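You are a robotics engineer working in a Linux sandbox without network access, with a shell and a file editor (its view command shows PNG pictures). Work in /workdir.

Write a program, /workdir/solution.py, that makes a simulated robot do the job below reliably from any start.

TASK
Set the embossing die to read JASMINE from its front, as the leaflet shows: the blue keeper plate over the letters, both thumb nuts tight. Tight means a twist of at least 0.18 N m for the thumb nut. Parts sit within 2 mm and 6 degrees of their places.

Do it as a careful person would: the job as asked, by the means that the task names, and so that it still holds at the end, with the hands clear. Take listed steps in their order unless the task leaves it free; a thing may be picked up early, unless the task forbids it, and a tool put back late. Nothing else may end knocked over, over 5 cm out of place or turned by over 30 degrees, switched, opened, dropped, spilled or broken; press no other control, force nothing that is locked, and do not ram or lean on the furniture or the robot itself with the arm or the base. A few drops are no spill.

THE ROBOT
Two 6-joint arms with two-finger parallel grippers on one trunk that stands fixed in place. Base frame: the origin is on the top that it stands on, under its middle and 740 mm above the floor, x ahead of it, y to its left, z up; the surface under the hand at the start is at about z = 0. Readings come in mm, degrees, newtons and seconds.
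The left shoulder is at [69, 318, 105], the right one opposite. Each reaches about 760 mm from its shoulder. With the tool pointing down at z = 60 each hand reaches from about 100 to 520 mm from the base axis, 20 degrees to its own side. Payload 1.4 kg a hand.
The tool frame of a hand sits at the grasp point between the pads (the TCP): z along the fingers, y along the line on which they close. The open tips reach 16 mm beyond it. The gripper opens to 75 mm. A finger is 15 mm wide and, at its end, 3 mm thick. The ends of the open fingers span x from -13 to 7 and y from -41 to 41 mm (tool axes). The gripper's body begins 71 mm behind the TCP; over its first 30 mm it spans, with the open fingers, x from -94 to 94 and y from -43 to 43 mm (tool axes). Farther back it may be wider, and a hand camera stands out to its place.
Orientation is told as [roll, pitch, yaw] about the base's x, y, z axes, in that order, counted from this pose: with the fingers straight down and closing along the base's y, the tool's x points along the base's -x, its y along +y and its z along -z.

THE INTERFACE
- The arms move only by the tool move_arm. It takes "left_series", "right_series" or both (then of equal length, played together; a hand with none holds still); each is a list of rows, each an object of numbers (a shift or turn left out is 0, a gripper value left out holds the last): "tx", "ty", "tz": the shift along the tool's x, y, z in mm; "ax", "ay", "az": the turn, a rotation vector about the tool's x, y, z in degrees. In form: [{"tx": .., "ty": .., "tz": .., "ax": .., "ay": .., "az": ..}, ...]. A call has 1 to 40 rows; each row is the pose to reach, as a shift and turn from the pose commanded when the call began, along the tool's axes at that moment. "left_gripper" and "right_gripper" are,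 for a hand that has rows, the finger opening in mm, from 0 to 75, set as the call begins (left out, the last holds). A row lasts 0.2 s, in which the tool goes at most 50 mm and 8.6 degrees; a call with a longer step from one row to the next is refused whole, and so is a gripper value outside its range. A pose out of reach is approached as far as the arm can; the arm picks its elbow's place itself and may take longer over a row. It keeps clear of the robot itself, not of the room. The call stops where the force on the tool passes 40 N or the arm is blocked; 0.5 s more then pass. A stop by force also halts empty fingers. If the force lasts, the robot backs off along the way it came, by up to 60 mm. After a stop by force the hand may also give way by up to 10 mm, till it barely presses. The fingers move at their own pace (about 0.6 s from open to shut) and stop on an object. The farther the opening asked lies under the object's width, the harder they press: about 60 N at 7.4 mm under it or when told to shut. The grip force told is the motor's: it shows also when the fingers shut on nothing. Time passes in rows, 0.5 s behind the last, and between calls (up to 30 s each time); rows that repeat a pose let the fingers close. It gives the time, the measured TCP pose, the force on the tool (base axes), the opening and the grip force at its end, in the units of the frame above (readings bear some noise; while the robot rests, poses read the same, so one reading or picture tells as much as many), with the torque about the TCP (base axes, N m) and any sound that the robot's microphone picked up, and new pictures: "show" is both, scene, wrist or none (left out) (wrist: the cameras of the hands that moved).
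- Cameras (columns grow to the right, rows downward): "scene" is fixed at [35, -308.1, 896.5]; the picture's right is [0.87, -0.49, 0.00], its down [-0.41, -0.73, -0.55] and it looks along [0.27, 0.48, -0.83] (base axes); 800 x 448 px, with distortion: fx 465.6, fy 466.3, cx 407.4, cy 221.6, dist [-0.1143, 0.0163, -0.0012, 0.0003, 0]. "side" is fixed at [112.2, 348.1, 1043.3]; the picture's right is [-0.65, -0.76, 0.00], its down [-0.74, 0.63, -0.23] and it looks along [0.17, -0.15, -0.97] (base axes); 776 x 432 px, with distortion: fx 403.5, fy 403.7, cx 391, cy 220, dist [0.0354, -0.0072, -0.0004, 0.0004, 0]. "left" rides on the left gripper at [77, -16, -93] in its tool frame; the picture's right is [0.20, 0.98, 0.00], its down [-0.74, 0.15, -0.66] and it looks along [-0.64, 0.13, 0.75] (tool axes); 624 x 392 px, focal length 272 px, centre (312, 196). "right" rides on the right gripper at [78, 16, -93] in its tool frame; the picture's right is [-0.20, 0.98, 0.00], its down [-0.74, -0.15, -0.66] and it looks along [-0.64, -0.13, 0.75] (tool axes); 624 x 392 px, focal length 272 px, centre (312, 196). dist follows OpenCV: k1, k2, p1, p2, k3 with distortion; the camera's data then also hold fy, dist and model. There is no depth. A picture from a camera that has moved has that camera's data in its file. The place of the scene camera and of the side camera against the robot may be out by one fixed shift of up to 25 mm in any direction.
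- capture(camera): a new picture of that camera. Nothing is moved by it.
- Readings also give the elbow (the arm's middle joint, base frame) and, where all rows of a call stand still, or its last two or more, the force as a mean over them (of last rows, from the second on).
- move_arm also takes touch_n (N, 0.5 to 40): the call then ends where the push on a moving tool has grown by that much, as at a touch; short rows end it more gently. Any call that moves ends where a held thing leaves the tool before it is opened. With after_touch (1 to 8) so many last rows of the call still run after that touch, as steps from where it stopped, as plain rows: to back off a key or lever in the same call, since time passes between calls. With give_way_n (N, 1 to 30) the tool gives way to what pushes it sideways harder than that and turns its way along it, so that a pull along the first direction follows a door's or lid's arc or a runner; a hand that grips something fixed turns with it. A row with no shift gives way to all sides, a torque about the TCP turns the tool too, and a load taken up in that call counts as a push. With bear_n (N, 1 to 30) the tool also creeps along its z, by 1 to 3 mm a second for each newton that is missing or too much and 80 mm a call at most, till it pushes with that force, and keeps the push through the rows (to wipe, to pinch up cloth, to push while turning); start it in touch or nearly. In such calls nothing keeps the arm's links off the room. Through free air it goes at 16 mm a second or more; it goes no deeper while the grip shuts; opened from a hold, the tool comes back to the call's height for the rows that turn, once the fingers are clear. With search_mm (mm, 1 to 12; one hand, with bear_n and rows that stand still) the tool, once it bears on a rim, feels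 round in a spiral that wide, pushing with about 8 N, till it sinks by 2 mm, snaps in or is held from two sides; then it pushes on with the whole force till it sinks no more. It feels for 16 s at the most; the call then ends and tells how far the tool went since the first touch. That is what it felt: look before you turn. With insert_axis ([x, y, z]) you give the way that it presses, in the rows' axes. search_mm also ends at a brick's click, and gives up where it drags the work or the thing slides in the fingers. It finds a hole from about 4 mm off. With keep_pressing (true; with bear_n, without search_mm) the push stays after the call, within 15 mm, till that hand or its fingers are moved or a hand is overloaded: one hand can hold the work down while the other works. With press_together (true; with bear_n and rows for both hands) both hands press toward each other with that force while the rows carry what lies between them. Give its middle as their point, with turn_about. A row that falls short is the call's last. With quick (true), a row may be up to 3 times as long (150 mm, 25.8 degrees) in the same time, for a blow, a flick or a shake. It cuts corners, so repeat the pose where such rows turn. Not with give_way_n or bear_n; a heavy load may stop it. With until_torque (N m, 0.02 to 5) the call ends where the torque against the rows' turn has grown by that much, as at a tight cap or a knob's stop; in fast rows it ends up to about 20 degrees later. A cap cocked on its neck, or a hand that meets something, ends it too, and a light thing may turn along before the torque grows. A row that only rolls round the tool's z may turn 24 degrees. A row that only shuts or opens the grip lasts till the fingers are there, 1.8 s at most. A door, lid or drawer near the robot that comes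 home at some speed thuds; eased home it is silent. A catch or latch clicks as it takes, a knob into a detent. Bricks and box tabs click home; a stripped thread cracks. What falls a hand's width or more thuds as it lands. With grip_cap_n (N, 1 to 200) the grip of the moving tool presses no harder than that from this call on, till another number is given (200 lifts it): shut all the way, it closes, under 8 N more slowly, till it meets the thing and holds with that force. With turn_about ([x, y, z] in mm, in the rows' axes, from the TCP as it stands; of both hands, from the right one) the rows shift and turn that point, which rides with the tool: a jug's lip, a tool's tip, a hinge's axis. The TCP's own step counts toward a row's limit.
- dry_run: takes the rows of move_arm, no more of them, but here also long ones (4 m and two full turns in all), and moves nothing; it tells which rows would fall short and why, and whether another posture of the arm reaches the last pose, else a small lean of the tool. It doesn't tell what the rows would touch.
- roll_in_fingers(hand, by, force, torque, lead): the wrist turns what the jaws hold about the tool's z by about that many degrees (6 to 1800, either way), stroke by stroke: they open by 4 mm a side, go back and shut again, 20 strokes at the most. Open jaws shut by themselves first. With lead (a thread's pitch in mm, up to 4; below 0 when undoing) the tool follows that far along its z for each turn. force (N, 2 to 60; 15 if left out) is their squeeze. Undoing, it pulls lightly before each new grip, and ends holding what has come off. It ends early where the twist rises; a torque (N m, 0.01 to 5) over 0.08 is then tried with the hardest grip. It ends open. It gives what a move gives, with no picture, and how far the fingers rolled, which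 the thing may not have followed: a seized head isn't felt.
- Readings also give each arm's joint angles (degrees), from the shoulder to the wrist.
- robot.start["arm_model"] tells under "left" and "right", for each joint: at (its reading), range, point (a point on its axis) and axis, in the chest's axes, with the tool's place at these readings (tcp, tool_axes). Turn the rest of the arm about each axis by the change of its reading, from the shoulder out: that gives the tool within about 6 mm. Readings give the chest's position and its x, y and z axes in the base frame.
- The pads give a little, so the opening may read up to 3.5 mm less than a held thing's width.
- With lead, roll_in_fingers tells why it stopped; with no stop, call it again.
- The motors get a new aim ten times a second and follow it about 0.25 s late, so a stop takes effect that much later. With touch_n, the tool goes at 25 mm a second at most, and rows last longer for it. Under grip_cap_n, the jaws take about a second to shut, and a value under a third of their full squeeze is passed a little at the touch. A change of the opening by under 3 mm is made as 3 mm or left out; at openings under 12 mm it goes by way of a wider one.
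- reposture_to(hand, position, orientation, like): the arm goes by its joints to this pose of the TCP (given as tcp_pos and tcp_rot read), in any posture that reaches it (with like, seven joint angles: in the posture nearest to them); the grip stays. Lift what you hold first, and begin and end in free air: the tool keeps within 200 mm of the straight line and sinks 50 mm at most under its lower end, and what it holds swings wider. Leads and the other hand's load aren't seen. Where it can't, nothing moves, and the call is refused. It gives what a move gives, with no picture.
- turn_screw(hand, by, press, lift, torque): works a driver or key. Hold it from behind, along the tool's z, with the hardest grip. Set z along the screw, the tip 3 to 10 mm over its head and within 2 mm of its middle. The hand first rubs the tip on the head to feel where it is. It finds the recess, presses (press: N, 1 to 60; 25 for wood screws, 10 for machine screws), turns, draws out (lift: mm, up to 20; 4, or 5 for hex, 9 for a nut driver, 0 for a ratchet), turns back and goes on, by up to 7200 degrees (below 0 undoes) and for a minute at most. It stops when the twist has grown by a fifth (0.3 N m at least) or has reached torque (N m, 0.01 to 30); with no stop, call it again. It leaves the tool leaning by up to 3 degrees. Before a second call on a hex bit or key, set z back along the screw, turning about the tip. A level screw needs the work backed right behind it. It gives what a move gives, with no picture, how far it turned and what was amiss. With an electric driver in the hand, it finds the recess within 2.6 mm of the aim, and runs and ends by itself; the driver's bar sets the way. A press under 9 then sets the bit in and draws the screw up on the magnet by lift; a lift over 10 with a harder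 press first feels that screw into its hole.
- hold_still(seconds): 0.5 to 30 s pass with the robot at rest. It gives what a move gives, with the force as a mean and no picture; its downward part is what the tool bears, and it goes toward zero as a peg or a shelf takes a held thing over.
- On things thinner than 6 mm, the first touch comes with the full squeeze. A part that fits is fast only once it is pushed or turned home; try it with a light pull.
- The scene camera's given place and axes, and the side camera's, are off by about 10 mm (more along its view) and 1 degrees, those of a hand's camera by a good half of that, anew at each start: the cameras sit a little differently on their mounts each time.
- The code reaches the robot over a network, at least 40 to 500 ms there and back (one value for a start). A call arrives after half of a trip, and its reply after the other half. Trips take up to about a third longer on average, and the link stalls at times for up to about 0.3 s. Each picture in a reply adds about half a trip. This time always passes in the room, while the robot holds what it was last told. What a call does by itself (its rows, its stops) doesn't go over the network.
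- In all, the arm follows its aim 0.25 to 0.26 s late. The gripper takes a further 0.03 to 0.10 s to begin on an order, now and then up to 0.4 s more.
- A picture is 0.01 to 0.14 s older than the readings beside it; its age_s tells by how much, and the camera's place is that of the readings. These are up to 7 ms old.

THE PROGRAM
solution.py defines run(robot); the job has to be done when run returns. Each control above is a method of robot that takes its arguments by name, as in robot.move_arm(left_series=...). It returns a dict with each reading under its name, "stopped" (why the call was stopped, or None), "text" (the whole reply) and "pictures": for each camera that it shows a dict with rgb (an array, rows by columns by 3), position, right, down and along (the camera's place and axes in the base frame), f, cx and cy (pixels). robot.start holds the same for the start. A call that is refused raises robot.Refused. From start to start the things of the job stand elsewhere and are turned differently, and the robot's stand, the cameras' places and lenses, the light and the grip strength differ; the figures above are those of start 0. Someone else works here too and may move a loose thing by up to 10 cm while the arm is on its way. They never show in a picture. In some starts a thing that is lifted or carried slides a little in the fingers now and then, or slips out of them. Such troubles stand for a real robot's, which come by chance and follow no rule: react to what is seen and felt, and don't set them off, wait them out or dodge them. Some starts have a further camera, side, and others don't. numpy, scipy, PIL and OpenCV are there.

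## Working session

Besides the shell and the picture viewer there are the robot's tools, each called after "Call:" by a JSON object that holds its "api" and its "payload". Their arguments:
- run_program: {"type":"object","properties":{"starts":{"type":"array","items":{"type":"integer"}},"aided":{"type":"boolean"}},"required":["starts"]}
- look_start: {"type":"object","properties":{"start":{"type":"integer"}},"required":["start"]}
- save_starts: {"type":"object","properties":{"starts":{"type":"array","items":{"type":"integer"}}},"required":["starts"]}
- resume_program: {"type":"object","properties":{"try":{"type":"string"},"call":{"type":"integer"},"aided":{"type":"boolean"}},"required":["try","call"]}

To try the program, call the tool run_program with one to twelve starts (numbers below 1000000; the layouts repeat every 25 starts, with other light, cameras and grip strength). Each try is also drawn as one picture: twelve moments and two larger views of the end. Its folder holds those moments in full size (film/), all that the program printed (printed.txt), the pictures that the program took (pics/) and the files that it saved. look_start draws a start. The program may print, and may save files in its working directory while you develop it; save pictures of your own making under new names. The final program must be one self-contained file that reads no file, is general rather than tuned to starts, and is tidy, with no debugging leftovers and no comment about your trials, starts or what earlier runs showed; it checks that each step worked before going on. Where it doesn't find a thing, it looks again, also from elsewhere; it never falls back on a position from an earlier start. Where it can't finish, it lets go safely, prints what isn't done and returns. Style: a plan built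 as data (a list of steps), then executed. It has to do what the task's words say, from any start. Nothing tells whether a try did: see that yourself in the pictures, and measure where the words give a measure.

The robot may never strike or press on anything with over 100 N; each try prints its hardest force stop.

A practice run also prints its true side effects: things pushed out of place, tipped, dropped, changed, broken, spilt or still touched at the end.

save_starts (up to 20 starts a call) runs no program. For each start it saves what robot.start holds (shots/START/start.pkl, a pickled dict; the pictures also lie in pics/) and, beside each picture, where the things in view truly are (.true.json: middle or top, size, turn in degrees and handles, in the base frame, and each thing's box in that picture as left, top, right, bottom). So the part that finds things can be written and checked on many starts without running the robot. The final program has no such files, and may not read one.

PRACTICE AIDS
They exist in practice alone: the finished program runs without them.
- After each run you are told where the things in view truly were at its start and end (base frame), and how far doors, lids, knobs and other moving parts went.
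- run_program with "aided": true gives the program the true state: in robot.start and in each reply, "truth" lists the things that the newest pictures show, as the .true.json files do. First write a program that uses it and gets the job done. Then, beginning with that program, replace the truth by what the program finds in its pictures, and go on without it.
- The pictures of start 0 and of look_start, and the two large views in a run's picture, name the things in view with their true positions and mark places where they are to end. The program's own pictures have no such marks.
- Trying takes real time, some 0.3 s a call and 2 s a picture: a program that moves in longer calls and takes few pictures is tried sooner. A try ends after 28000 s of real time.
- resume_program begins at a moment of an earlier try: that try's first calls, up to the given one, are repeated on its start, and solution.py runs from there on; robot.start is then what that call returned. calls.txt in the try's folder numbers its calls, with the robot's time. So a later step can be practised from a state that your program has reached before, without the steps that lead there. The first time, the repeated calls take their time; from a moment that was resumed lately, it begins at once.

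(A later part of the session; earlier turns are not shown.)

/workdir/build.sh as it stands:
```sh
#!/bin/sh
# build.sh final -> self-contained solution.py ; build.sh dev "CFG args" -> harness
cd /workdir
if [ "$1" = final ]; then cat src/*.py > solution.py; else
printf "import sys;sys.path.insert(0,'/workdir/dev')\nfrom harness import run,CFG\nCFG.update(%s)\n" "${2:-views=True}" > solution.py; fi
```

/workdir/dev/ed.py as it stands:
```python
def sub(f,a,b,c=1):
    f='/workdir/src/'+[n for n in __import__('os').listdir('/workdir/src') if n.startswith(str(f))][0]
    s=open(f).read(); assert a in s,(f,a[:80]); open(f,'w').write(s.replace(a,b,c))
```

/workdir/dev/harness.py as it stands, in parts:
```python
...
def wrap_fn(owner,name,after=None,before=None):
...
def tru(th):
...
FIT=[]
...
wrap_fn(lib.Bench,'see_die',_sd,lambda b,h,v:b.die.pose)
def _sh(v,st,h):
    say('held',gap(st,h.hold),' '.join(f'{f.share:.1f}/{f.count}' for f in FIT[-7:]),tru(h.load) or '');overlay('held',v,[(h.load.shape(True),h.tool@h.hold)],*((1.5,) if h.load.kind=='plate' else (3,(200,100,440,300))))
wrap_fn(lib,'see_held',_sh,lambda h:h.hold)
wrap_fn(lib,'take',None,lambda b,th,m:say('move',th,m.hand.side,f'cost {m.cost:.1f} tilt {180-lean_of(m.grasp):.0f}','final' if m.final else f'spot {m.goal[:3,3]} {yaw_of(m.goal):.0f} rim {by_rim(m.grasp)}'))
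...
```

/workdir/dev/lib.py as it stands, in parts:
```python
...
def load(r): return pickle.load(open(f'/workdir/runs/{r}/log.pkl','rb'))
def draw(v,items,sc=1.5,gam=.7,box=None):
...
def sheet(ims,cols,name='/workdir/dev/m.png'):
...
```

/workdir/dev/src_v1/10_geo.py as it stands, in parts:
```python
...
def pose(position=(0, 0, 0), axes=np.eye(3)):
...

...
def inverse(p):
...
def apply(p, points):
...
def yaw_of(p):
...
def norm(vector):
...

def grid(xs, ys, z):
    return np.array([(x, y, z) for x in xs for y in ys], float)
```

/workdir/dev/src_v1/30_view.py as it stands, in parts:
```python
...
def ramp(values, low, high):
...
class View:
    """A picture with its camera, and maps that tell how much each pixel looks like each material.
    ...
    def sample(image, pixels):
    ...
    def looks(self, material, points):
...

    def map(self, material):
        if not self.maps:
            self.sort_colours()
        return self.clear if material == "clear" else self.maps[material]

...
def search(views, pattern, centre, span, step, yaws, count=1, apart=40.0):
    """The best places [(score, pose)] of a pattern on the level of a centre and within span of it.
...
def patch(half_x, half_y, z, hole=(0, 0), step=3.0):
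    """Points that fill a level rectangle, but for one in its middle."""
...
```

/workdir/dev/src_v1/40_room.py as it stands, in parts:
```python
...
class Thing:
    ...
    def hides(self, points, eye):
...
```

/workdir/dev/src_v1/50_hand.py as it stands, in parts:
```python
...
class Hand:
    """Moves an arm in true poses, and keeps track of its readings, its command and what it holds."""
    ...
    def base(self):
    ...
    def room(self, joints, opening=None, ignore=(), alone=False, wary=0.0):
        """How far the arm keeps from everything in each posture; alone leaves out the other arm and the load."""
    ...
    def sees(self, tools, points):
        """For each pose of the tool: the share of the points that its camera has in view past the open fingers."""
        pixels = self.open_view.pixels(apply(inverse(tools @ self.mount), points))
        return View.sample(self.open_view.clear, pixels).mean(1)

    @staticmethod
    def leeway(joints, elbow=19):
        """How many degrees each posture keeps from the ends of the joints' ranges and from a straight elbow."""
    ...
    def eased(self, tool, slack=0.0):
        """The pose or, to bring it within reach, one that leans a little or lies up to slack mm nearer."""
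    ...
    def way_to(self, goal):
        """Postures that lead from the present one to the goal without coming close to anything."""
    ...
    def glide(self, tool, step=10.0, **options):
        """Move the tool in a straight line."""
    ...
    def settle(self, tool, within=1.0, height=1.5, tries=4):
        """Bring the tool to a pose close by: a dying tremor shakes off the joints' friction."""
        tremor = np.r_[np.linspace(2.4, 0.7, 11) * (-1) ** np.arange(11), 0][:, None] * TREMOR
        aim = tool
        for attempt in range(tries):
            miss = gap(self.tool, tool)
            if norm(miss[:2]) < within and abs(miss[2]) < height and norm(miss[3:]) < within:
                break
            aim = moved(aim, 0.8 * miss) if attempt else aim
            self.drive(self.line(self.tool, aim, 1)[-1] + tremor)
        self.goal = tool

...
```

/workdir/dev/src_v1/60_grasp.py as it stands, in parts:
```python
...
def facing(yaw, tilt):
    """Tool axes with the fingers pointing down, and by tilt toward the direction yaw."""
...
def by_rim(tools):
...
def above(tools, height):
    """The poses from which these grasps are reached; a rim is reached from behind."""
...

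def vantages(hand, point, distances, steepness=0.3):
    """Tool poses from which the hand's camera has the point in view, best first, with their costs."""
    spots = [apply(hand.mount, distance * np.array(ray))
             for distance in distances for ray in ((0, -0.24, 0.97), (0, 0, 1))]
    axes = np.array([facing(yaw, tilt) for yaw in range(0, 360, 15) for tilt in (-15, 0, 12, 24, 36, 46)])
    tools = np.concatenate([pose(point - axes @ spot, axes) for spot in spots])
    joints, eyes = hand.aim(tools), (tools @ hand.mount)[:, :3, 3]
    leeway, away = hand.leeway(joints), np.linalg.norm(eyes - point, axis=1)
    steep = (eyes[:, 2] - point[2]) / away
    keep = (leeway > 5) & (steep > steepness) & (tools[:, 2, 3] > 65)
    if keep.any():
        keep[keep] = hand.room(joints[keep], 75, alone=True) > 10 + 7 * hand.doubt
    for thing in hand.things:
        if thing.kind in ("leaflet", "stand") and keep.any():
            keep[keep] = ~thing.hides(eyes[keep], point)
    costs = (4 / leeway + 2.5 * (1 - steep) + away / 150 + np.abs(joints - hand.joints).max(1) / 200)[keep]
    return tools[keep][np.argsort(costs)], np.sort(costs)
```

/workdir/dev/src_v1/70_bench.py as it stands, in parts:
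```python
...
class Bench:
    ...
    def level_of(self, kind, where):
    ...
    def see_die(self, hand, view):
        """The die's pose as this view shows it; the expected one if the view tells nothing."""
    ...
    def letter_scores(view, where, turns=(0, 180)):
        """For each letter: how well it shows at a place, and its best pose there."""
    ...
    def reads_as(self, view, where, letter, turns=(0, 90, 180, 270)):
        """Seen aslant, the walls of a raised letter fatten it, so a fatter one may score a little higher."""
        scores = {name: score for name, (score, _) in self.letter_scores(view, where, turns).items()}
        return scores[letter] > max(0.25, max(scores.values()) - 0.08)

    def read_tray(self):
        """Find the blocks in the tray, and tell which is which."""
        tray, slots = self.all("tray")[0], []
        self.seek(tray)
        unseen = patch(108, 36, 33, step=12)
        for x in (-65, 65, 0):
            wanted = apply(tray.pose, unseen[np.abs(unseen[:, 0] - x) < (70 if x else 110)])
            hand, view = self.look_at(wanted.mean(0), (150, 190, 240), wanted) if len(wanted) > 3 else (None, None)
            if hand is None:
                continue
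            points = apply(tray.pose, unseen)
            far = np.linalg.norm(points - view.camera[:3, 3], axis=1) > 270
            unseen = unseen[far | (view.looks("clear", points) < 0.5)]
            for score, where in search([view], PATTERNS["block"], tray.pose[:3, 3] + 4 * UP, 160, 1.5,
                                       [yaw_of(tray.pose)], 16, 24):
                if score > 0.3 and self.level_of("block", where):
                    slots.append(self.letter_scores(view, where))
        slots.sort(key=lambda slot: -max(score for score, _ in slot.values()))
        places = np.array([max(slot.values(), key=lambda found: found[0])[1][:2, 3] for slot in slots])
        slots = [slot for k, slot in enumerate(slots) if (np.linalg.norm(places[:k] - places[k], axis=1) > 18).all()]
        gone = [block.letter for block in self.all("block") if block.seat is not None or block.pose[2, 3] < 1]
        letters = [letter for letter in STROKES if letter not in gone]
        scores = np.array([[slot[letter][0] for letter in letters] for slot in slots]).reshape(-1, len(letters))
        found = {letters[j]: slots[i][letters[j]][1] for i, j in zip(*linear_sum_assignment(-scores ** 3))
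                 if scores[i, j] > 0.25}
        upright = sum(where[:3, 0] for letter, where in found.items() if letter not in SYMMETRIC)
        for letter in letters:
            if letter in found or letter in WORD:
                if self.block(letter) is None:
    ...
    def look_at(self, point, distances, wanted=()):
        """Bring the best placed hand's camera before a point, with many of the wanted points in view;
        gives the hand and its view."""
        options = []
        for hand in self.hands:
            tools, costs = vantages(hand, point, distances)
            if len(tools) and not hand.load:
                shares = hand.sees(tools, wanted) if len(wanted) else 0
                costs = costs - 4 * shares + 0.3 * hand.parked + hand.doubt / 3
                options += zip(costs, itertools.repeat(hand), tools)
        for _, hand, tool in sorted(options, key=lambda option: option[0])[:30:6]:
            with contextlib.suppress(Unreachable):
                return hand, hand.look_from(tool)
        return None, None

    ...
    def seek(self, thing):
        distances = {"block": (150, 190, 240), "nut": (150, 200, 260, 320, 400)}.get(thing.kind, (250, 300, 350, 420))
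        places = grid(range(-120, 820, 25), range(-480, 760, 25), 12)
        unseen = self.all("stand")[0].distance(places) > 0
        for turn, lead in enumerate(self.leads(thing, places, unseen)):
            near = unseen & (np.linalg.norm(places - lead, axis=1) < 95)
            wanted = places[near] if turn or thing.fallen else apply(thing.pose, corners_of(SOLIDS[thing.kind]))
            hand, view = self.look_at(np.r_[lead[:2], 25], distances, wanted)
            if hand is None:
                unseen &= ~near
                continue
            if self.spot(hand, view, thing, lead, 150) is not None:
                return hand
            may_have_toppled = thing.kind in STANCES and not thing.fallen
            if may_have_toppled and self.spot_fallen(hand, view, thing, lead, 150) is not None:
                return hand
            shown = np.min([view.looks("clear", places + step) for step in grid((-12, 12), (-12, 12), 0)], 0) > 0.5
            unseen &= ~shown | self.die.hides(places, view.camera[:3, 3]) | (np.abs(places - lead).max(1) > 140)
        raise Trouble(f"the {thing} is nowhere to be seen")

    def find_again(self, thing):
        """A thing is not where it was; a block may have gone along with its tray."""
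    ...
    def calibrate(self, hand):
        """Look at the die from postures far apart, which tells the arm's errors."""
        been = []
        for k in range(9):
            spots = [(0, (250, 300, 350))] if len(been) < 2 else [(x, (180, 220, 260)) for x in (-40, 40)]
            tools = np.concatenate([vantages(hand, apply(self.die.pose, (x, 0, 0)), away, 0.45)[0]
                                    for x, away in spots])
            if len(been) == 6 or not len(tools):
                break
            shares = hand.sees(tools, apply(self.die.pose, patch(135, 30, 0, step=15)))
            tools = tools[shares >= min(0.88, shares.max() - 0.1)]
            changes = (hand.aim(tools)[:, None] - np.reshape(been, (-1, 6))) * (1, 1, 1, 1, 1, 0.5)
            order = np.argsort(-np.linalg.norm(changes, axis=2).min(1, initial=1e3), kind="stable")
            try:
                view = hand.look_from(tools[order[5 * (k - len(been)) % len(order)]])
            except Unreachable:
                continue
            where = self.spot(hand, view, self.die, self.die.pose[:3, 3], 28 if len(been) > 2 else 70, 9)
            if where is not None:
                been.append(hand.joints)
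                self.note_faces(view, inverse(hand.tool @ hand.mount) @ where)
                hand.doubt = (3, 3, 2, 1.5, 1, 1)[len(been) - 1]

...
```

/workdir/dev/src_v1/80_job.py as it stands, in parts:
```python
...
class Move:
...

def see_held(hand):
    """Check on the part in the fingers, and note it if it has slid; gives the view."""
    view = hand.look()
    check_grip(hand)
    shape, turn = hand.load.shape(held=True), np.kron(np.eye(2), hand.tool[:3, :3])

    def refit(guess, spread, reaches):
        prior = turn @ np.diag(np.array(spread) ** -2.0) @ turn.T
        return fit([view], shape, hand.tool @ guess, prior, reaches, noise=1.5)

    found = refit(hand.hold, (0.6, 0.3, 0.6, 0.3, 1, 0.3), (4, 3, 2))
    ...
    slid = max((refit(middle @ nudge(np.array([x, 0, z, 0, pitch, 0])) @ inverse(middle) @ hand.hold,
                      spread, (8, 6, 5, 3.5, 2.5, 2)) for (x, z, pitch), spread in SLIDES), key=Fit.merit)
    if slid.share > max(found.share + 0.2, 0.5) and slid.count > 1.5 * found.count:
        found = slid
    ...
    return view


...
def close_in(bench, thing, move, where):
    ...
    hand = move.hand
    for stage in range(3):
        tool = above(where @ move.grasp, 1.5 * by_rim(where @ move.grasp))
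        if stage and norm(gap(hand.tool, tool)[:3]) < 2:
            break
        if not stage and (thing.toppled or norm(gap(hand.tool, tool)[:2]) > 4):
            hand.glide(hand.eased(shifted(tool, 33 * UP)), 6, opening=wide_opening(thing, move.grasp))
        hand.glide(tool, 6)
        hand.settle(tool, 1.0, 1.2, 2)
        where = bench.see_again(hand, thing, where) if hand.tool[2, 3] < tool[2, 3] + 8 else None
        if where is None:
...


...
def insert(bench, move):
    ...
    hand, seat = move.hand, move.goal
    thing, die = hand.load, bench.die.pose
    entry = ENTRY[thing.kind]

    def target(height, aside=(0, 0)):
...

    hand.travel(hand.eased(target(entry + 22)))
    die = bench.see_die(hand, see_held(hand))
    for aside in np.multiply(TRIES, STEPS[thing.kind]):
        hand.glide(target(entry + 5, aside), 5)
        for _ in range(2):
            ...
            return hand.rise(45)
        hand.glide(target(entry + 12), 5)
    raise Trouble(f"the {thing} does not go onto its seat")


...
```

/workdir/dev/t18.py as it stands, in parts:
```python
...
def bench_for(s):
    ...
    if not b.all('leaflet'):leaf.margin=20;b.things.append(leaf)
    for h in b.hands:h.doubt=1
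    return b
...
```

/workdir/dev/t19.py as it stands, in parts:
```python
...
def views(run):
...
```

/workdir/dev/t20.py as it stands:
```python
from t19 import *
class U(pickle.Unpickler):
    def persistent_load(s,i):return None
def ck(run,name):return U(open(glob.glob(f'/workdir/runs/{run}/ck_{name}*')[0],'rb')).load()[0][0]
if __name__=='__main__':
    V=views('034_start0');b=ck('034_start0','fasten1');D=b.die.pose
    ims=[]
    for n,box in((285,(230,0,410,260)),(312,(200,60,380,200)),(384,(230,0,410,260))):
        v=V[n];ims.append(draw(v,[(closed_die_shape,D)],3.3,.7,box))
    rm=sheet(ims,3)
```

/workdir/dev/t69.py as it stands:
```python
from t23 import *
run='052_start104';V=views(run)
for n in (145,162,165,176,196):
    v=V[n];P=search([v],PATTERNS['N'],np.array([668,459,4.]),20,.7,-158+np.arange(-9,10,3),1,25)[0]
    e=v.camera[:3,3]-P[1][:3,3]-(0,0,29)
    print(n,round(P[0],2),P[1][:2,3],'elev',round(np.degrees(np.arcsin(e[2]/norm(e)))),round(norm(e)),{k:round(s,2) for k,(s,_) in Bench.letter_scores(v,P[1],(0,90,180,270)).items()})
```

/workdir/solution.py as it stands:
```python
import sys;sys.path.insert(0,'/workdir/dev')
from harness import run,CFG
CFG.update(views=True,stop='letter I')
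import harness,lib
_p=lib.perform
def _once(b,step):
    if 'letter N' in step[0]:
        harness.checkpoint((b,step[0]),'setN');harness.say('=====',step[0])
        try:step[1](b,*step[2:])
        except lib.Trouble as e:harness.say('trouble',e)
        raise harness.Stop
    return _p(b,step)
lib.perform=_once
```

```bash
cd /workdir/dev; cat t19.py | head -20; cat > t70.py <<'E'
from t23 import *
run=sys.argv[1];V=views(run)
ims=[]
for n in map(int,sys.argv[2:]):
    v=V[n];ims.append(draw(v,[],1.0));print(n,v.camera[:3,3],v.camera[:3,2])
sheet(ims,2)
E
python3 - <<'E'
import pickle
print([(v[0],v[1]) for v in pickle.load(open('/workdir/runs/052_start104/views.pkl','rb'))][15:50])
E
rm -f m.png; python3 t70.py 052_start104 60 63 66 159
```

```text
from lib import *
def views(run):
    out={}
    for n,side,rgb,cam,mount,w in pickle.load(open(f'/workdir/runs/{run}/views.pkl','rb')):
        v=View(dict(rgb=rgb,f=272,cx=312,cy=196,position=cam[:3,3],right=cam[:3,0],down=cam[:3,1],along=cam[:3,2]));v.opening=w;mask_fingers(v,mount,w);v.mount=mount;out[n]=v
    return out
if __name__=='__main__':
  V=views('031_start4');D=flat(340,195,24,46)
  for n in(37,39,41):
    v=V[n];sc,w=search([v],PATTERNS['die'],D[:3,3],28,2.5,46+np.arange(-9,10,3))[0];print(n,round(sc,2),gap(D,w))
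    for x in(-40,-20,0,20,40):
        f=fit([v],die_shape,D@pose((x,0,0)),(15,15,3,1,1,4),(8,7,5,3.5,2.5,2));print(x,round(f.share,2),f.count,gap(np.eye(4),inverse(D)@f.pose))
[(53, 'right'), (55, 'right'), (60, 'left'), (63, 'left'), (66, 'left'), (68, 'left'), (70, 'left'), (72, 'left'), (75, 'left'), (79, 'left'), (84, 'left'), (89, 'left'), (95, 'left'), (98, 'left'), (104, 'left'), (109, 'left'), (114, 'left'), (120, 'left'), (123, 'left'), (129, 'left'), (133, 'left'), (137, 'left'), (145, 'left'), (151, 'left'), (154, 'left'), (156, 'left'), (159, 'left'), (162, 'left'), (165, 'left'), (168, 'left'), (170, 'left'), (173, 'left'), (176, 'left'), (182, 'left'), (188, 'left')]
60 [400.63 288.88 206.73] [ 0.73  0.32 -0.61]
63 [569.24 361.11 177.3 ] [-0.32  0.31 -0.9 ]
66 [538.89 317.36 120.78] [ 0.78  0.59 -0.23]
159 [491.23 426.72 123.99] [ 0.97  0.12 -0.22]
```

View /workdir/dev/m.png

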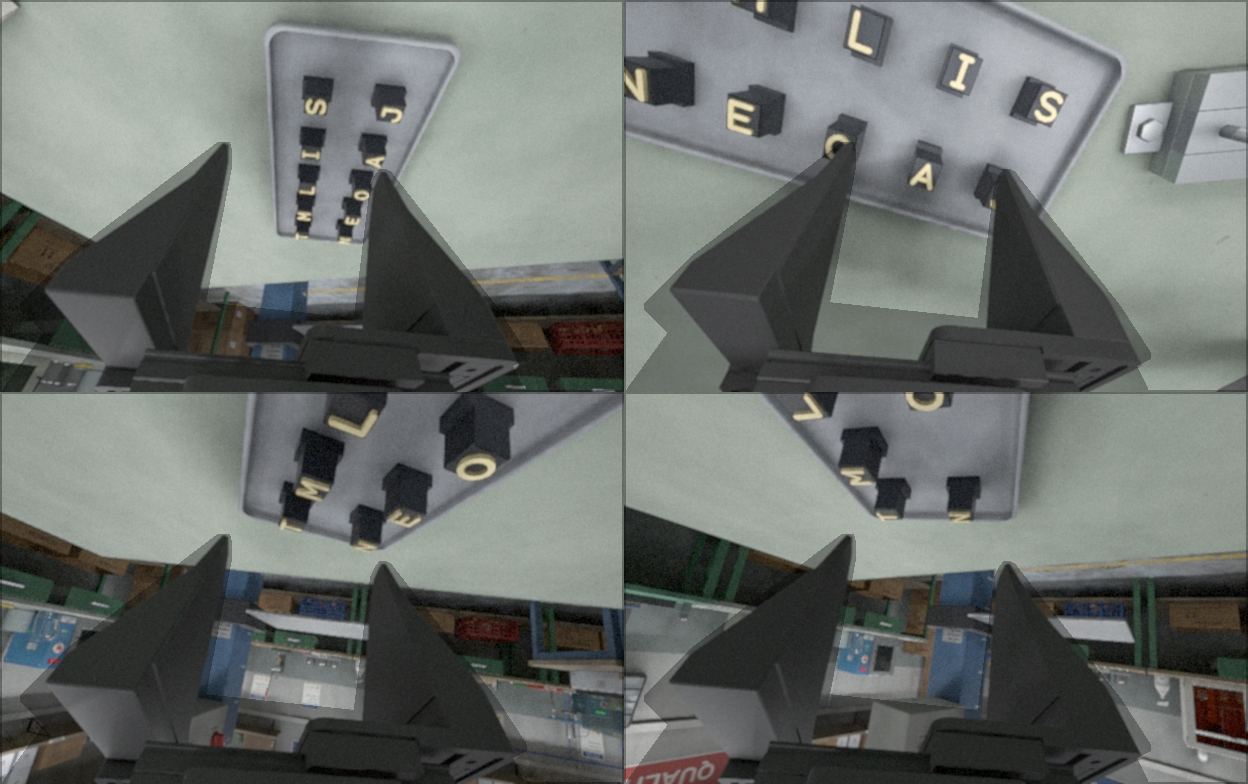

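```bash
cd /workdir/dev; cp -r ../src src_before_steep; cat > t71.py <<'E'
# how steeply can the far tray corner be seen: by rays and rolls
from t18 import *
def best(b,point,rays,rolls,tilts):
    out=[]
    for hand in b.hands:
        spots=[apply(hand.mount,d*np.array(r)/norm(r)) for d in (150,190,240) for r in rays]
        axes=np.array([facing(y,t)@rot((0,0,r)) for y in range(0,360,15) for t in tilts for r in rolls])
        tools=np.concatenate([pose(point-axes@s,axes) for s in spots])
        j,eyes=hand.aim(tools),(tools@hand.mount)[:,:3,3]
        st=(eyes[:,2]-point[2])/np.linalg.norm(eyes-point,axis=1)
        k=(hand.leeway(j)>5)&(tools[:,2,3]>65)
        if k.any():k[k]=hand.room(j[k],75,alone=True)>17
        if k.any():out.append(np.degrees(np.arcsin(st[k].max())))
    return round(max(out,default=0))
A=[(0,-.24,.97),(0,0,1)];B=A+[(.54,-.2,.82),(-.54,-.2,.82)];T=(-15,0,12,24,36,46)
for s in (4,6,11,19,22,23,16,1):
    b=bench_for(s);tr=b.all('tray')[0]
    far=max(b.all('block'),key=lambda t:min(norm(t.pose[:2,3]-h.base[:2]) for h in b.hands));p=far.pose[:3,3]+29*UP
    loc=np.array([apply(inverse(tr.pose),t.pose[:3,3])[:2] for t in b.all('block')])
    print(s,p,np.abs(loc).max(0),best(b,p,A,[0],T),best(b,p,B,[0],T),best(b,p,A,[0,90,-90],T),best(b,p,B,[0,90,-90],T))
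E
python3 t71.py
```

```text
Traceback (most recent call last):
  File "/workdir/dev/t71.py", line 17, in <module>
    b=bench_for(s);tr=b.all('tray')[0]
                      ~~~~~~~~~~~~~^^^
IndexError: list index out of range
```

```bash
cd /workdir/dev; python3 - <<'E'
import pickle
L=pickle.load(open('/workdir/dev/layouts.pkl','rb'))
for s in (4,6,11):print(s,[t['name'] for t in L[s]['things']])
E
grep -n "^    b.things.append(Thing(k" t18.py; cat lay.py | head -40
```

```text
4 ['letter j block', 'letter a block', 'letter s block', 'letter m block', 'letter i block', 'letter n block', 'letter e block', 'keeper plate', 'thumb nut', 'thumb nut', 'leaflet', 'plate rest', 'letter o block']
6 ['letter j block', 'letter a block', 'letter s block', 'letter m block', 'letter i block', 'letter n block', 'letter e block', 'keeper plate', 'thumb nut', 'thumb nut', 'leaflet', 'plate rest', 'letter o block']
11 ['letter j block', 'letter a block', 'letter s block', 'letter m block', 'letter i block', 'letter n block', 'letter e block', 'keeper plate', 'thumb nut', 'thumb nut', 'leaflet', 'plate rest', 'letter o block', 'letter tray', 'letter l block']
from lib import *
def true_view(s,name):
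    st=start(s)
    if name not in st['pictures']:return None
    v=View(st['pictures'][name]);T=json.load(open(glob.glob(f'/workdir/shots/{s}/pics/*{name}.true.json')[0]))['things'];C=v.camera;H,Wd=v.clear.shape
    T=[t for t in T if t['name']!='leaflet' and 'box' in t and t['box'][0]>1 and t['box'][1]>1 and t['box'][2]<Wd-2 and t['box'][3]<H-2]
    def res(x):
        v.camera=moved(C,x);o=[]
        for t in T:
            c=grid((-.5,.5),(-.5,.5),0);c=np.vstack([c-.5*UP,c+.5*UP])*t['size'];u=v.project(apply(flat(*t['centre'],t['yaw']),c))+.5
            o+=list((u.min(0)+u.max(0))/2-(np.array(t['box'][:2])+t['box'][2:])/2)
        return np.r_[o,x/[15,15,15,1,1,1]*.5]
    r=least_squares(res,np.zeros(6),loss='soft_l1');res(r.x);v.err=r.x;return v
if __name__=='__main__':
  L={}
  for s in range(25):
    T=truth(s);c=[]
    for n in('scene','side'):
        v=true_view(s,n)
        if v:
            a=search(v,PATTERNS['die'],(330,120),(320,320),4,np.arange(0,180,4))[0];a=search(v,PATTERNS['die'],a[1:3],10,1,a[3]+np.arange(-4,5,1))[0];c.append(a)
    a=max(c);yaw=a[3]
    yaw=yaw if abs(wrap(yaw-(-60)))<90 else yaw-180
    L[s]=dict(die=(a[1],a[2],wrap(yaw)),things=T)
    def d(p):return '%d/%d'%(np.hypot(p[0]-60,p[1]-300),np.hypot(p[0]-60,p[1]+300))
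    o=[]
    for t in T:
        n=t['name']
        if n in('letter tray','keeper plate','thumb nut','leaflet'):
            c=t['centre'];o.append(f"{n.split()[-1][:4]}({c[0]:.0f},{c[1]:.0f}"+(f",{t['yaw']:.0f}" if n!='thumb nut' else '')+f")"+(d(c) if n!='leaflet' else ''))
    print(s,'die(%d,%d,%d)'%L[s]['die'],d(L[s]['die']),' '.join(sorted(o)))
  pickle.dump(L,open('/workdir/dev/layouts.pkl','wb'))
```

```bash
cd /workdir/dev; python3 - <<'E'
s=open('t18.py').read()
s=s.replace("    for h in b.hands:h.doubt=1","    if not b.all('tray'):tray.margin=0;b.things.append(tray)\n    for h in b.hands:h.doubt=1")
open('t18.py','w').write(s)
E
python3 t71.py
```

```text
4 [676. 448.  33.] [103.63  40.21] 27 52 51 73
6 [632. 500.  33.] [96.44 29.23] 27 58 58 74
11 [635. 499.  33.] [96.74 28.32] 27 58 58 74
19 [668. 456.  33.] [111.97  36.7 ] 27 29 51 73
22 [619. 438.  33.] [95.68 28.92] 39 58 58 74
23 [675. 394.  33.] [109.45  31.71] 27 52 51 73
16 [551. 360.  33.] [97.16 29.1 ] 77 77 77 77
1 [282. 100.  33.] [97. 29.] 77 77 77 77
```

```bash
cd /workdir/dev; python3 - <<'E'
from ed import sub
# 1 settle waits
sub('50','''        tremor = np.r_[np.linspace(2.4, 0.7, 11) * (-1) ** np.arange(11), 0][:, None] * TREMOR
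''','''        rest = np.zeros(8 if self.joints[2] < STRETCHED else 1)
        tremor = np.r_[np.linspace(2.4, 0.7, 11) * (-1) ** np.arange(11), rest][:, None] * TREMOR
''')
sub('50','''        """For each pose of the tool: the share of the points that its camera has in view past the open fingers."""
        pixels = self.open_view.pixels(apply(inverse(tools @ self.mount), points))
        return View.sample(self.open_view.clear, pixels).mean(1)
''','''        """For each pose of the tool: which of the points its camera has in view past the open fingers."""
        return View.sample(self.open_view.clear, self.open_view.pixels(apply(inverse(tools @ self.mount), points)))
''')
# 2 close_in
sub('80','''    for stage in range(3):
        tool = above(where @ move.grasp, 1.5 * by_rim(where @ move.grasp))
        if stage and norm(gap(hand.tool, tool)[:3]) < 2:
            break
''','''    for stage in range(4):
        tool = above(where @ move.grasp, 1.5 * by_rim(where @ move.grasp))
        miss = norm(gap(hand.tool, tool)[:3])
        if stage and miss < 1.5 + 0.5 * stage:
            break
''')
sub('80','''        hand.glide(tool, 6)
        hand.settle(tool, 1.0, 1.2, 2)
''','''        if miss > 5:
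            hand.glide(tool, 6)
        hand.settle(tool, 1.0, 1.2, 2)
''')
# 3 vantages
sub('10','''def grid(xs, ys, z):''','''def steepness(eyes, points):
    """The sine of the angle under which eyes look down on points."""
    return (eyes - points)[..., 2] / np.linalg.norm(eyes - points, axis=-1)


def grid(xs, ys, z):''')
sub('60','def vantages(hand, point, distances, steepness=0.3):','def vantages(hand, point, distances, least_steep, rolls=(0,)):')
sub('60','''    axes = np.array([facing(yaw, tilt) for yaw in range(0, 360, 15) for tilt in (-15, 0, 12, 24, 36, 46)])
''','''    axes = np.array([facing(yaw, tilt) @ rot(roll * UP) for yaw in range(0, 360, 15)
                     for tilt in (-15, 0, 12, 24, 36, 46) for roll in (rolls if tilt > 20 else [0])])
''')
sub('60','''    leeway, away = hand.leeway(joints), np.linalg.norm(eyes - point, axis=1)
    steep = (eyes[:, 2] - point[2]) / away
    keep = (leeway > 5) & (steep > steepness) & (tools[:, 2, 3] > 65)
''','''    leeway, away, steep = hand.leeway(joints), np.linalg.norm(eyes - point, axis=1), steepness(eyes, point)
    keep = (leeway > 5) & (steep > least_steep) & (tools[:, 2, 3] > 65)
''')
sub('70','''            tools, costs = vantages(hand, point, distances)
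            if len(tools) and not hand.load:
                shares = hand.sees(tools, wanted) if len(wanted) else 0
                costs = costs - 4 * shares + 0.3 * hand.parked + hand.doubt / 3
                options += zip(costs, itertools.repeat(hand), tools)
''','''            tools, costs = vantages(hand, point, distances, 0.3, (0, -90, 90) if hand.doubt < 2 else (0,))
            if len(tools) and not hand.load:
                if len(wanted):
                    steep = steepness((tools @ hand.mount)[:, None, :3, 3], wanted)
                    costs -= 4 * (hand.sees(tools, wanted) * ramp(steep, -0.2, 0.65)).mean(1)
                options += zip(costs + 0.3 * hand.parked + hand.doubt / 3, itertools.repeat(hand), tools)
''')
sub('70','''patch(135, 30, 0, step=15)))
''','''patch(135, 30, 0, step=15))).mean(1)
''')
# 4 read_tray
sub('70','''    def read_tray(self):
        """Find the blocks in the tray, and tell which is which."""
        tray, slots = self.all("tray")[0], []
        self.seek(tray)
        unseen = patch(108, 36, 33, step=12)
        for x in (-65, 65, 0):
            wanted = apply(tray.pose, unseen[np.abs(unseen[:, 0] - x) < (70 if x else 110)])
            hand, view = self.look_at(wanted.mean(0), (150, 190, 240), wanted) if len(wanted) > 3 else (None, None)
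            if hand is None:
                continue
            points = apply(tray.pose, unseen)
            far = np.linalg.norm(points - view.camera[:3, 3], axis=1) > 270
            unseen = unseen[far | (view.looks("clear", points) < 0.5)]
            for score, where in search([view], PATTERNS["block"], tray.pose[:3, 3] + 4 * UP, 160, 1.5,
                                       [yaw_of(tray.pose)], 16, 24):
                if score > 0.3 and self.level_of("block", where):
                    slots.append(self.letter_scores(view, where))
        slots.sort(key=lambda slot: -max(score for score, _ in slot.values()))
        places = np.array([max(slot.values(), key=lambda found: found[0])[1][:2, 3] for slot in slots])
        slots = [slot for k, slot in enumerate(slots) if (np.linalg.norm(places[:k] - places[k], axis=1) > 18).all()]
        gone''','''    def scan_tray(self, tray):
        """The letter scores of each block in the tray, from the view that shows it best."""
        unseen, readings = apply(tray.pose, patch(108, 36, 33, step=12)), []
        for end in (0, -1, 0, -1, 0):
            wanted = unseen[np.linalg.norm(unseen - unseen[end], axis=1) < 140]
            hand, view = self.look_at(wanted.mean(0), (150, 190, 240), wanted)
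            if hand is None:
                continue
            eye = view.camera[:3, 3]
            for score, where in search([view], PATTERNS["block"], tray.pose[:3, 3] + 4 * UP, 160, 1.5,
                                       [yaw_of(tray.pose)], 16, 24):
                if score > 0.3 and self.level_of("block", where):
                    scores = self.letter_scores(view, where)
                    score, where = max(scores.values(), key=lambda found: found[0])
                    head = apply(where, LETTER_TOP * UP)
                    readings.append((score + 0.4 * steepness(eye, head) * view.shows(head[None], 8)[0], head, scores))
            plain = view.shows(unseen, 8) & (steepness(eye, unseen) > 0.55)
            unseen = unseen[~plain | (np.linalg.norm(unseen - eye, axis=1) > 270)]
            if len(unseen) < 3:
                break
        readings.sort(key=lambda reading: -reading[0])
        return [scores for k, (_, head, scores) in enumerate(readings)
                if all(norm(head - better) > 26 for _, better, _ in readings[:k])]

    def read_tray(self):
        """Find the blocks in the tray, and tell which is which."""
        tray = self.all("tray")[0]
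        self.seek(tray)
        slots = self.scan_tray(tray)
        gone''')
sub('30','''    def map(self, material):''','''    def shows(self, points, around):
        """Which points are in view together with the level square round them."""
        return np.min([self.looks("clear", points + step) for step in grid(*[(-around, around)] * 2, 0)], 0) > 0.5

    def map(self, material):''')
sub('70','''            shown = np.min([view.looks("clear", places + step) for step in grid((-12, 12), (-12, 12), 0)], 0) > 0.5
            unseen &= ~shown | self.die.hides(places, view.camera[:3, 3]) | (np.abs(places - lead).max(1) > 140)
''','''            hidden = ~view.shows(places, 12) | self.die.hides(places, view.camera[:3, 3])
            unseen &= hidden | (np.abs(places - lead).max(1) > 140)
''')
E
cat > t72.py <<'E'
# offline: which looks does scan_tray take, and how steeply is each block seen
from t18 import *
for s in map(int,sys.argv[1:]):
    b=bench_for(s);tr=b.all('tray')[0];seen=[];t0=time.time()
    def lf(h,tool):
        h.way_to(h.aim(tool));h.joints=h.aim(tool);h.parked=False
        v=copy.deepcopy(h.open_view);v.camera=tool@h.mount;v.rgb*=0;seen.append((v,h.side[0],h.joints));return v
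    Hand.look_from=lf;lib.search=lambda *a,**k:[]
    for h in b.hands:h.joints=np.array((-50,-18,108,65,90,0.));h.parked=True
    b.scan_tray(tr)
    el=[max(np.degrees(np.arcsin(steepness(v.camera[:3,3],p)))*v.shows(p[None],7)[0]*(norm(p-v.camera[:3,3])<280) for v,_,_ in seen) for p in [t.pose[:3,3]+29*UP for t in b.all('block')]]
    print(s,len(seen),np.round(el).astype(int),[(k,*j[[2,4,5]].round().astype(int).tolist()) for _,k,j in seen],'%.0fs'%(time.time()-t0),flush=True)
    lib.search=search
E
python3 t72.py 4 6 11 19 22 23 16 1 0 2 3 9
```

```text
4 2 [68 66 78 63 63 47 56 65] [('l', 72, 77, 58), ('l', 61, 79, 74)] 0s
6 2 [66 56 75 69 68 50 56 47] [('l', 81, 75, 53), ('l', 48, 88, 85)] 0s
11 2 [67 62 76 61 85 46 54 61 74] [('l', 54, 81, 68), ('l', 76, 75, 92)] 0s
19 2 [66 62 79 64 64 46 41] [('l', 70, 77, 60), ('l', 58, 79, 75)] 0s
22 3 [62 73 79 72 78 52 55 66] [('l', 59, 77, 59), ('l', 77, 75, 89), ('l', 42, 90, 91)] 0s
23 2 [66 54 69 68 56 46 54] [('l', 76, 74, 49), ('l', 39, 85, 79)] 0s
16 4 [85 84 71 67 73 80 87 71 68 66] [('l', 68, 105, -83), ('l', 97, 105, -86), ('l', 73, 105, -103), ('l', 105, 105, -79)] 1s
1 4 [83 84 73 67 73 88 88 68 72 70] [('l', 141, 75, 91), ('l', 119, 77, 62), ('l', 129, 77, 57), ('l', 108, 77, 59)] 2s
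0 4 [38 74 62 64 76 78 82 63 60 57] [('l', 86, 90, -46), ('l', 98, 105, -78), ('l', 83, 102, -53), ('l', 95, 104, -66)] 1s
2 4 [87 88 68 67 70 80 87 64 70 63] [('l', 127, 75, 84), ('l', 107, 76, 71), ('l', 114, 76, 64), ('l', 103, 75, 84)] 2s
3 5 [77 84 68 72 71 82 77 63 72 69] [('l', 98, 78, 52), ('l', 112, 75, 90), ('l', 110, 76, 72), ('l', 101, 75, 94), ('l', 111, 75, 94)] 2s
9 3 [55 49 58 72 71 74 77 70 73 86] [('l', 87, 105, -90), ('l', 80, 105, -97), ('l', 90, 105, -99)] 0s
```

```bash
cd /workdir/dev; python3 t69.py; grep -n "^\[2[2-8][0-9]|[0-9]*s\] held" ../runs/052_start104/out.txt | cut -c1-200
```

```text
145 0.59 [678.5 461.8] elev 31 146 {'J': 0.47, 'A': 0.48, 'S': 0.41, 'M': 0.59, 'I': 0.47, 'N': 0.6, 'E': 0.47, 'T': 0.5, 'O': 0.24, 'L': 0.55}
162 0.45 [677.1 460.4] elev 27 190 {'J': 0.45, 'A': 0.47, 'S': 0.38, 'M': 0.45, 'I': 0.4, 'N': 0.45, 'E': 0.4, 'T': 0.42, 'O': 0.24, 'L': 0.48}
165 0.38 [674.3 461.1] elev 30 226 {'J': 0.41, 'A': 0.43, 'S': 0.4, 'M': 0.35, 'I': 0.37, 'N': 0.38, 'E': 0.39, 'T': 0.43, 'O': 0.28, 'L': 0.48}
176 0.54 [672.2 461.1] elev 28 174 {'J': 0.45, 'A': 0.52, 'S': 0.41, 'M': 0.55, 'I': 0.4, 'N': 0.53, 'E': 0.41, 'T': 0.42, 'O': 0.24, 'L': 0.49}
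196 0.56 [672.2 461.1] elev 28 174 {'J': 0.47, 'A': 0.51, 'S': 0.41, 'M': 0.57, 'I': 0.41, 'N': 0.57, 'E': 0.43, 'T': 0.45, 'O': 0.23, 'L': 0.51}
88:[228|533s] held [ 0.02  0.09 -0.08  0.02  0.06 -0.  ] 0.2/11 0.6/33 0.3/24 0.3/27 0.6/33 0.5/31 0.6/33 ([320.0, 162.0, 60.0], -135.0, 1)
90:[232|542s] held [ -4.9   -0.02  -1.67  -0.01 -11.9    0.01] 0.4/21 0.3/18 0.2/18 0.2/19 0.5/30 0.6/32 0.3/14 ([317.0, 162.0, 46.0], -135.0, 1)
97:[240|563s] held [ 0.6   0.01  0.46  0.01 -0.38 -0.  ] 0.2/12 0.6/32 0.3/19 0.3/21 0.7/37 0.4/22 0.7/39 ([317.0, 162.0, 44.0], -135.0, 11)
104:[248|584s] held [-0.14  0.02  0.01  0.01 -0.27  0.  ] 0.5/29 0.5/29 0.3/16 0.4/27 0.6/35 0.5/27 0.7/38 ([317.0, 162.0, 43.0], -135.0, 11)
106:[251|592s] held [-0.16  0.01  0.01  0.01 -0.29  0.  ] 0.6/31 0.5/29 0.3/18 0.3/23 0.6/34 0.6/35 0.7/41 ([317.0, 161.0, 44.0], -135.0, 11)
113:[259|612s] held [ 0.01  0.04  0.03  0.01 -0.1   0.01] 0.7/36 0.7/36 0.3/18 0.3/24 0.7/36 0.6/35 0.7/38 ([319.0, 160.0, 44.0], -136.0, 12)
115:[262|620s] held [-0.16  0.02 -0.01  0.01 -0.23  0.  ] 0.6/30 0.6/30 0.3/21 0.3/25 0.6/33 0.5/26 0.7/38 ([318.0, 161.0, 43.0], -135.0, 12)
122:[270|641s] held [0.14 0.02 0.03 0.   0.08 0.01] 0.7/34 0.6/34 0.4/24 0.3/22 0.6/34 0.4/24 0.7/36 ([316.0, 162.0, 44.0], -136.0, 12)
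129:[278|662s] held [ 2.64  0.04  0.41 -0.    7.82  0.  ] 0.6/33 0.6/30 0.3/23 0.4/31 0.8/44 0.5/23 0.8/45 ([319.0, 162.0, 44.0], -136.0, 13)
```

```bash
cd /workdir/dev; python3 - <<'E'
from ed import sub
sub('70','''        """Seen aslant, the walls of a raised letter fatten it, so a fatter one may score a little higher."""
        scores = {name: score for name, (score, _) in self.letter_scores(view, where, turns).items()}
        return scores[letter] > max(0.25, max(scores.values()) - 0.08)
''','''        """Seen aslant, the walls of a raised letter fatten it, so a fatter one may score a little higher."""
        scores = {name: score for name, (score, _) in self.letter_scores(view, where, turns).items()}
        aslant = 1 - ramp(steepness(view.camera[:3, 3], apply(where, LETTER_TOP * UP)), 0.42, 0.6)
        return scores[letter] > max(0.25, max(scores.values()) - 0.08 * (1 + aslant))
''')
sub('80','''def see_held(hand):
    """Check on the part in the fingers, and note it if it has slid; gives the view."""''','''def see_held(hand, slides=()):
    """Check on the part in the fingers, and note it if it has crept or made one of these slides; gives the view."""''')
sub('80','''                      spread, (8, 6, 5, 3.5, 2.5, 2)) for (x, z, pitch), spread in SLIDES), key=Fit.merit)
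''','''                      spread, (8, 6, 5, 3.5, 2.5, 2)) for (x, z, pitch), spread in slides),
               key=Fit.merit, default=found)
''')
sub('80','''    thing, die = hand.load, bench.die.pose
    entry = ENTRY[thing.kind]
''','''    thing, die, as_taken = hand.load, bench.die.pose, hand.hold
    entry = ENTRY[thing.kind]
''')
sub('80','''    die = bench.see_die(hand, see_held(hand))
    for aside in np.multiply(TRIES, STEPS[thing.kind]):
        hand.glide''','''    for attempt, aside in enumerate(np.multiply(TRIES, STEPS[thing.kind])):
        die = bench.see_die(hand, see_held(hand, SLIDES))
        hand.glide''')
sub('80','''        hand.glide(target(entry + 12), 5)
''','''        hand.glide(target(entry + 10), 5)
        hand.hold = as_taken if attempt % 2 else hand.hold
        hand.glide(hand.eased(target(entry + 22 + 4 * (attempt % 3))), 5)
''')
s=open('harness.py').read()
s=s.replace("def _sh(v,st,h):","def _sh(v,st,h,sl=()):").replace("wrap_fn(lib,'see_held',_sh,lambda h:h.hold)","wrap_fn(lib,'see_held',_sh,lambda h,sl=():(FIT.clear(),h.hold)[1])").replace("for f in FIT[-7:]),tru(h.load)","for f in FIT),tru(h.load)")
open('harness.py','w').write(s)
E
cd ..; cat runs/051_start103/printed.txt runs/051_start105/printed.txt | cut -c1-200 | grep -v "^done"
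```

```text
trouble with 'fetch the far parts': the right arm falls short
trouble with 'set the letter M': the right arm was stopped: stopped in row 6 (right hand): the held thing left the tool; the commanded pose is now the measured one
trouble with 'lay the keeper plate': the right arm was stopped: stopped in row 10 (right hand): the held thing left the tool; the commanded pose is now the measured one
trouble with 'fasten nut 2': the nut cannot be picked up
```

```bash
cd /workdir/dev; python3 - <<'E'
from ed import sub
sub('70','''            nearest = np.argmin(np.linalg.norm(places - last, axis=1) + 1e4 * ~unseen)
''','''            if turn == 2 and thing.kind == "block" and not thing.fallen:
                self.find_again(thing)
                yield thing.pose[:3, 3]
            nearest = np.argmin(np.linalg.norm(places - last, axis=1) + 1e4 * ~unseen)
''')
E
cd ..; awk 'length>120{print FILENAME": "FNR}' src/*.py
./build.sh dev "views=True"; cd dev; python3 t18.py 4 3 5 2>&1 | tail -5
```

```text
4 | Jl8:1.8 Al16:2.1 Sl8:2.1 Ml38:4.2@450,500> Ml8:1.9 Il16:2.3 Nl44:4.4@450,500> Nl8:1.9 El35:3.9@450,500> El8:1.9 pll0:1.9 nul0:1.8 [l235/0] nul0:1.8 [l240/0] 17s
3 nur66:7.1@480,-160> nul28:4.9@300,-70> plr66:8.0@600,-280> | Er35:4.5 Nr30:3.5 Ir30:2.9 Mr24:2.4 Sr24:2.5 Ar24:2.3 Jr24:2.4 plr24:2.9 nur10:2.2 [r225/10] nur45:3.4 [r80/45] 32s
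5 pll40:6.3@360,-130> nul66:7.3@450,-280> | Jl16:2.0 Al16:2.1 Sl16:2.2 Ml0:3.3@180,50> Ml24:2.3 Il24:2.4 Nl30:3.0 El30:3.2 pll24:2.9 nur10:2.2 [l235/0] nur40:3.2 [l105/45] 35s
```

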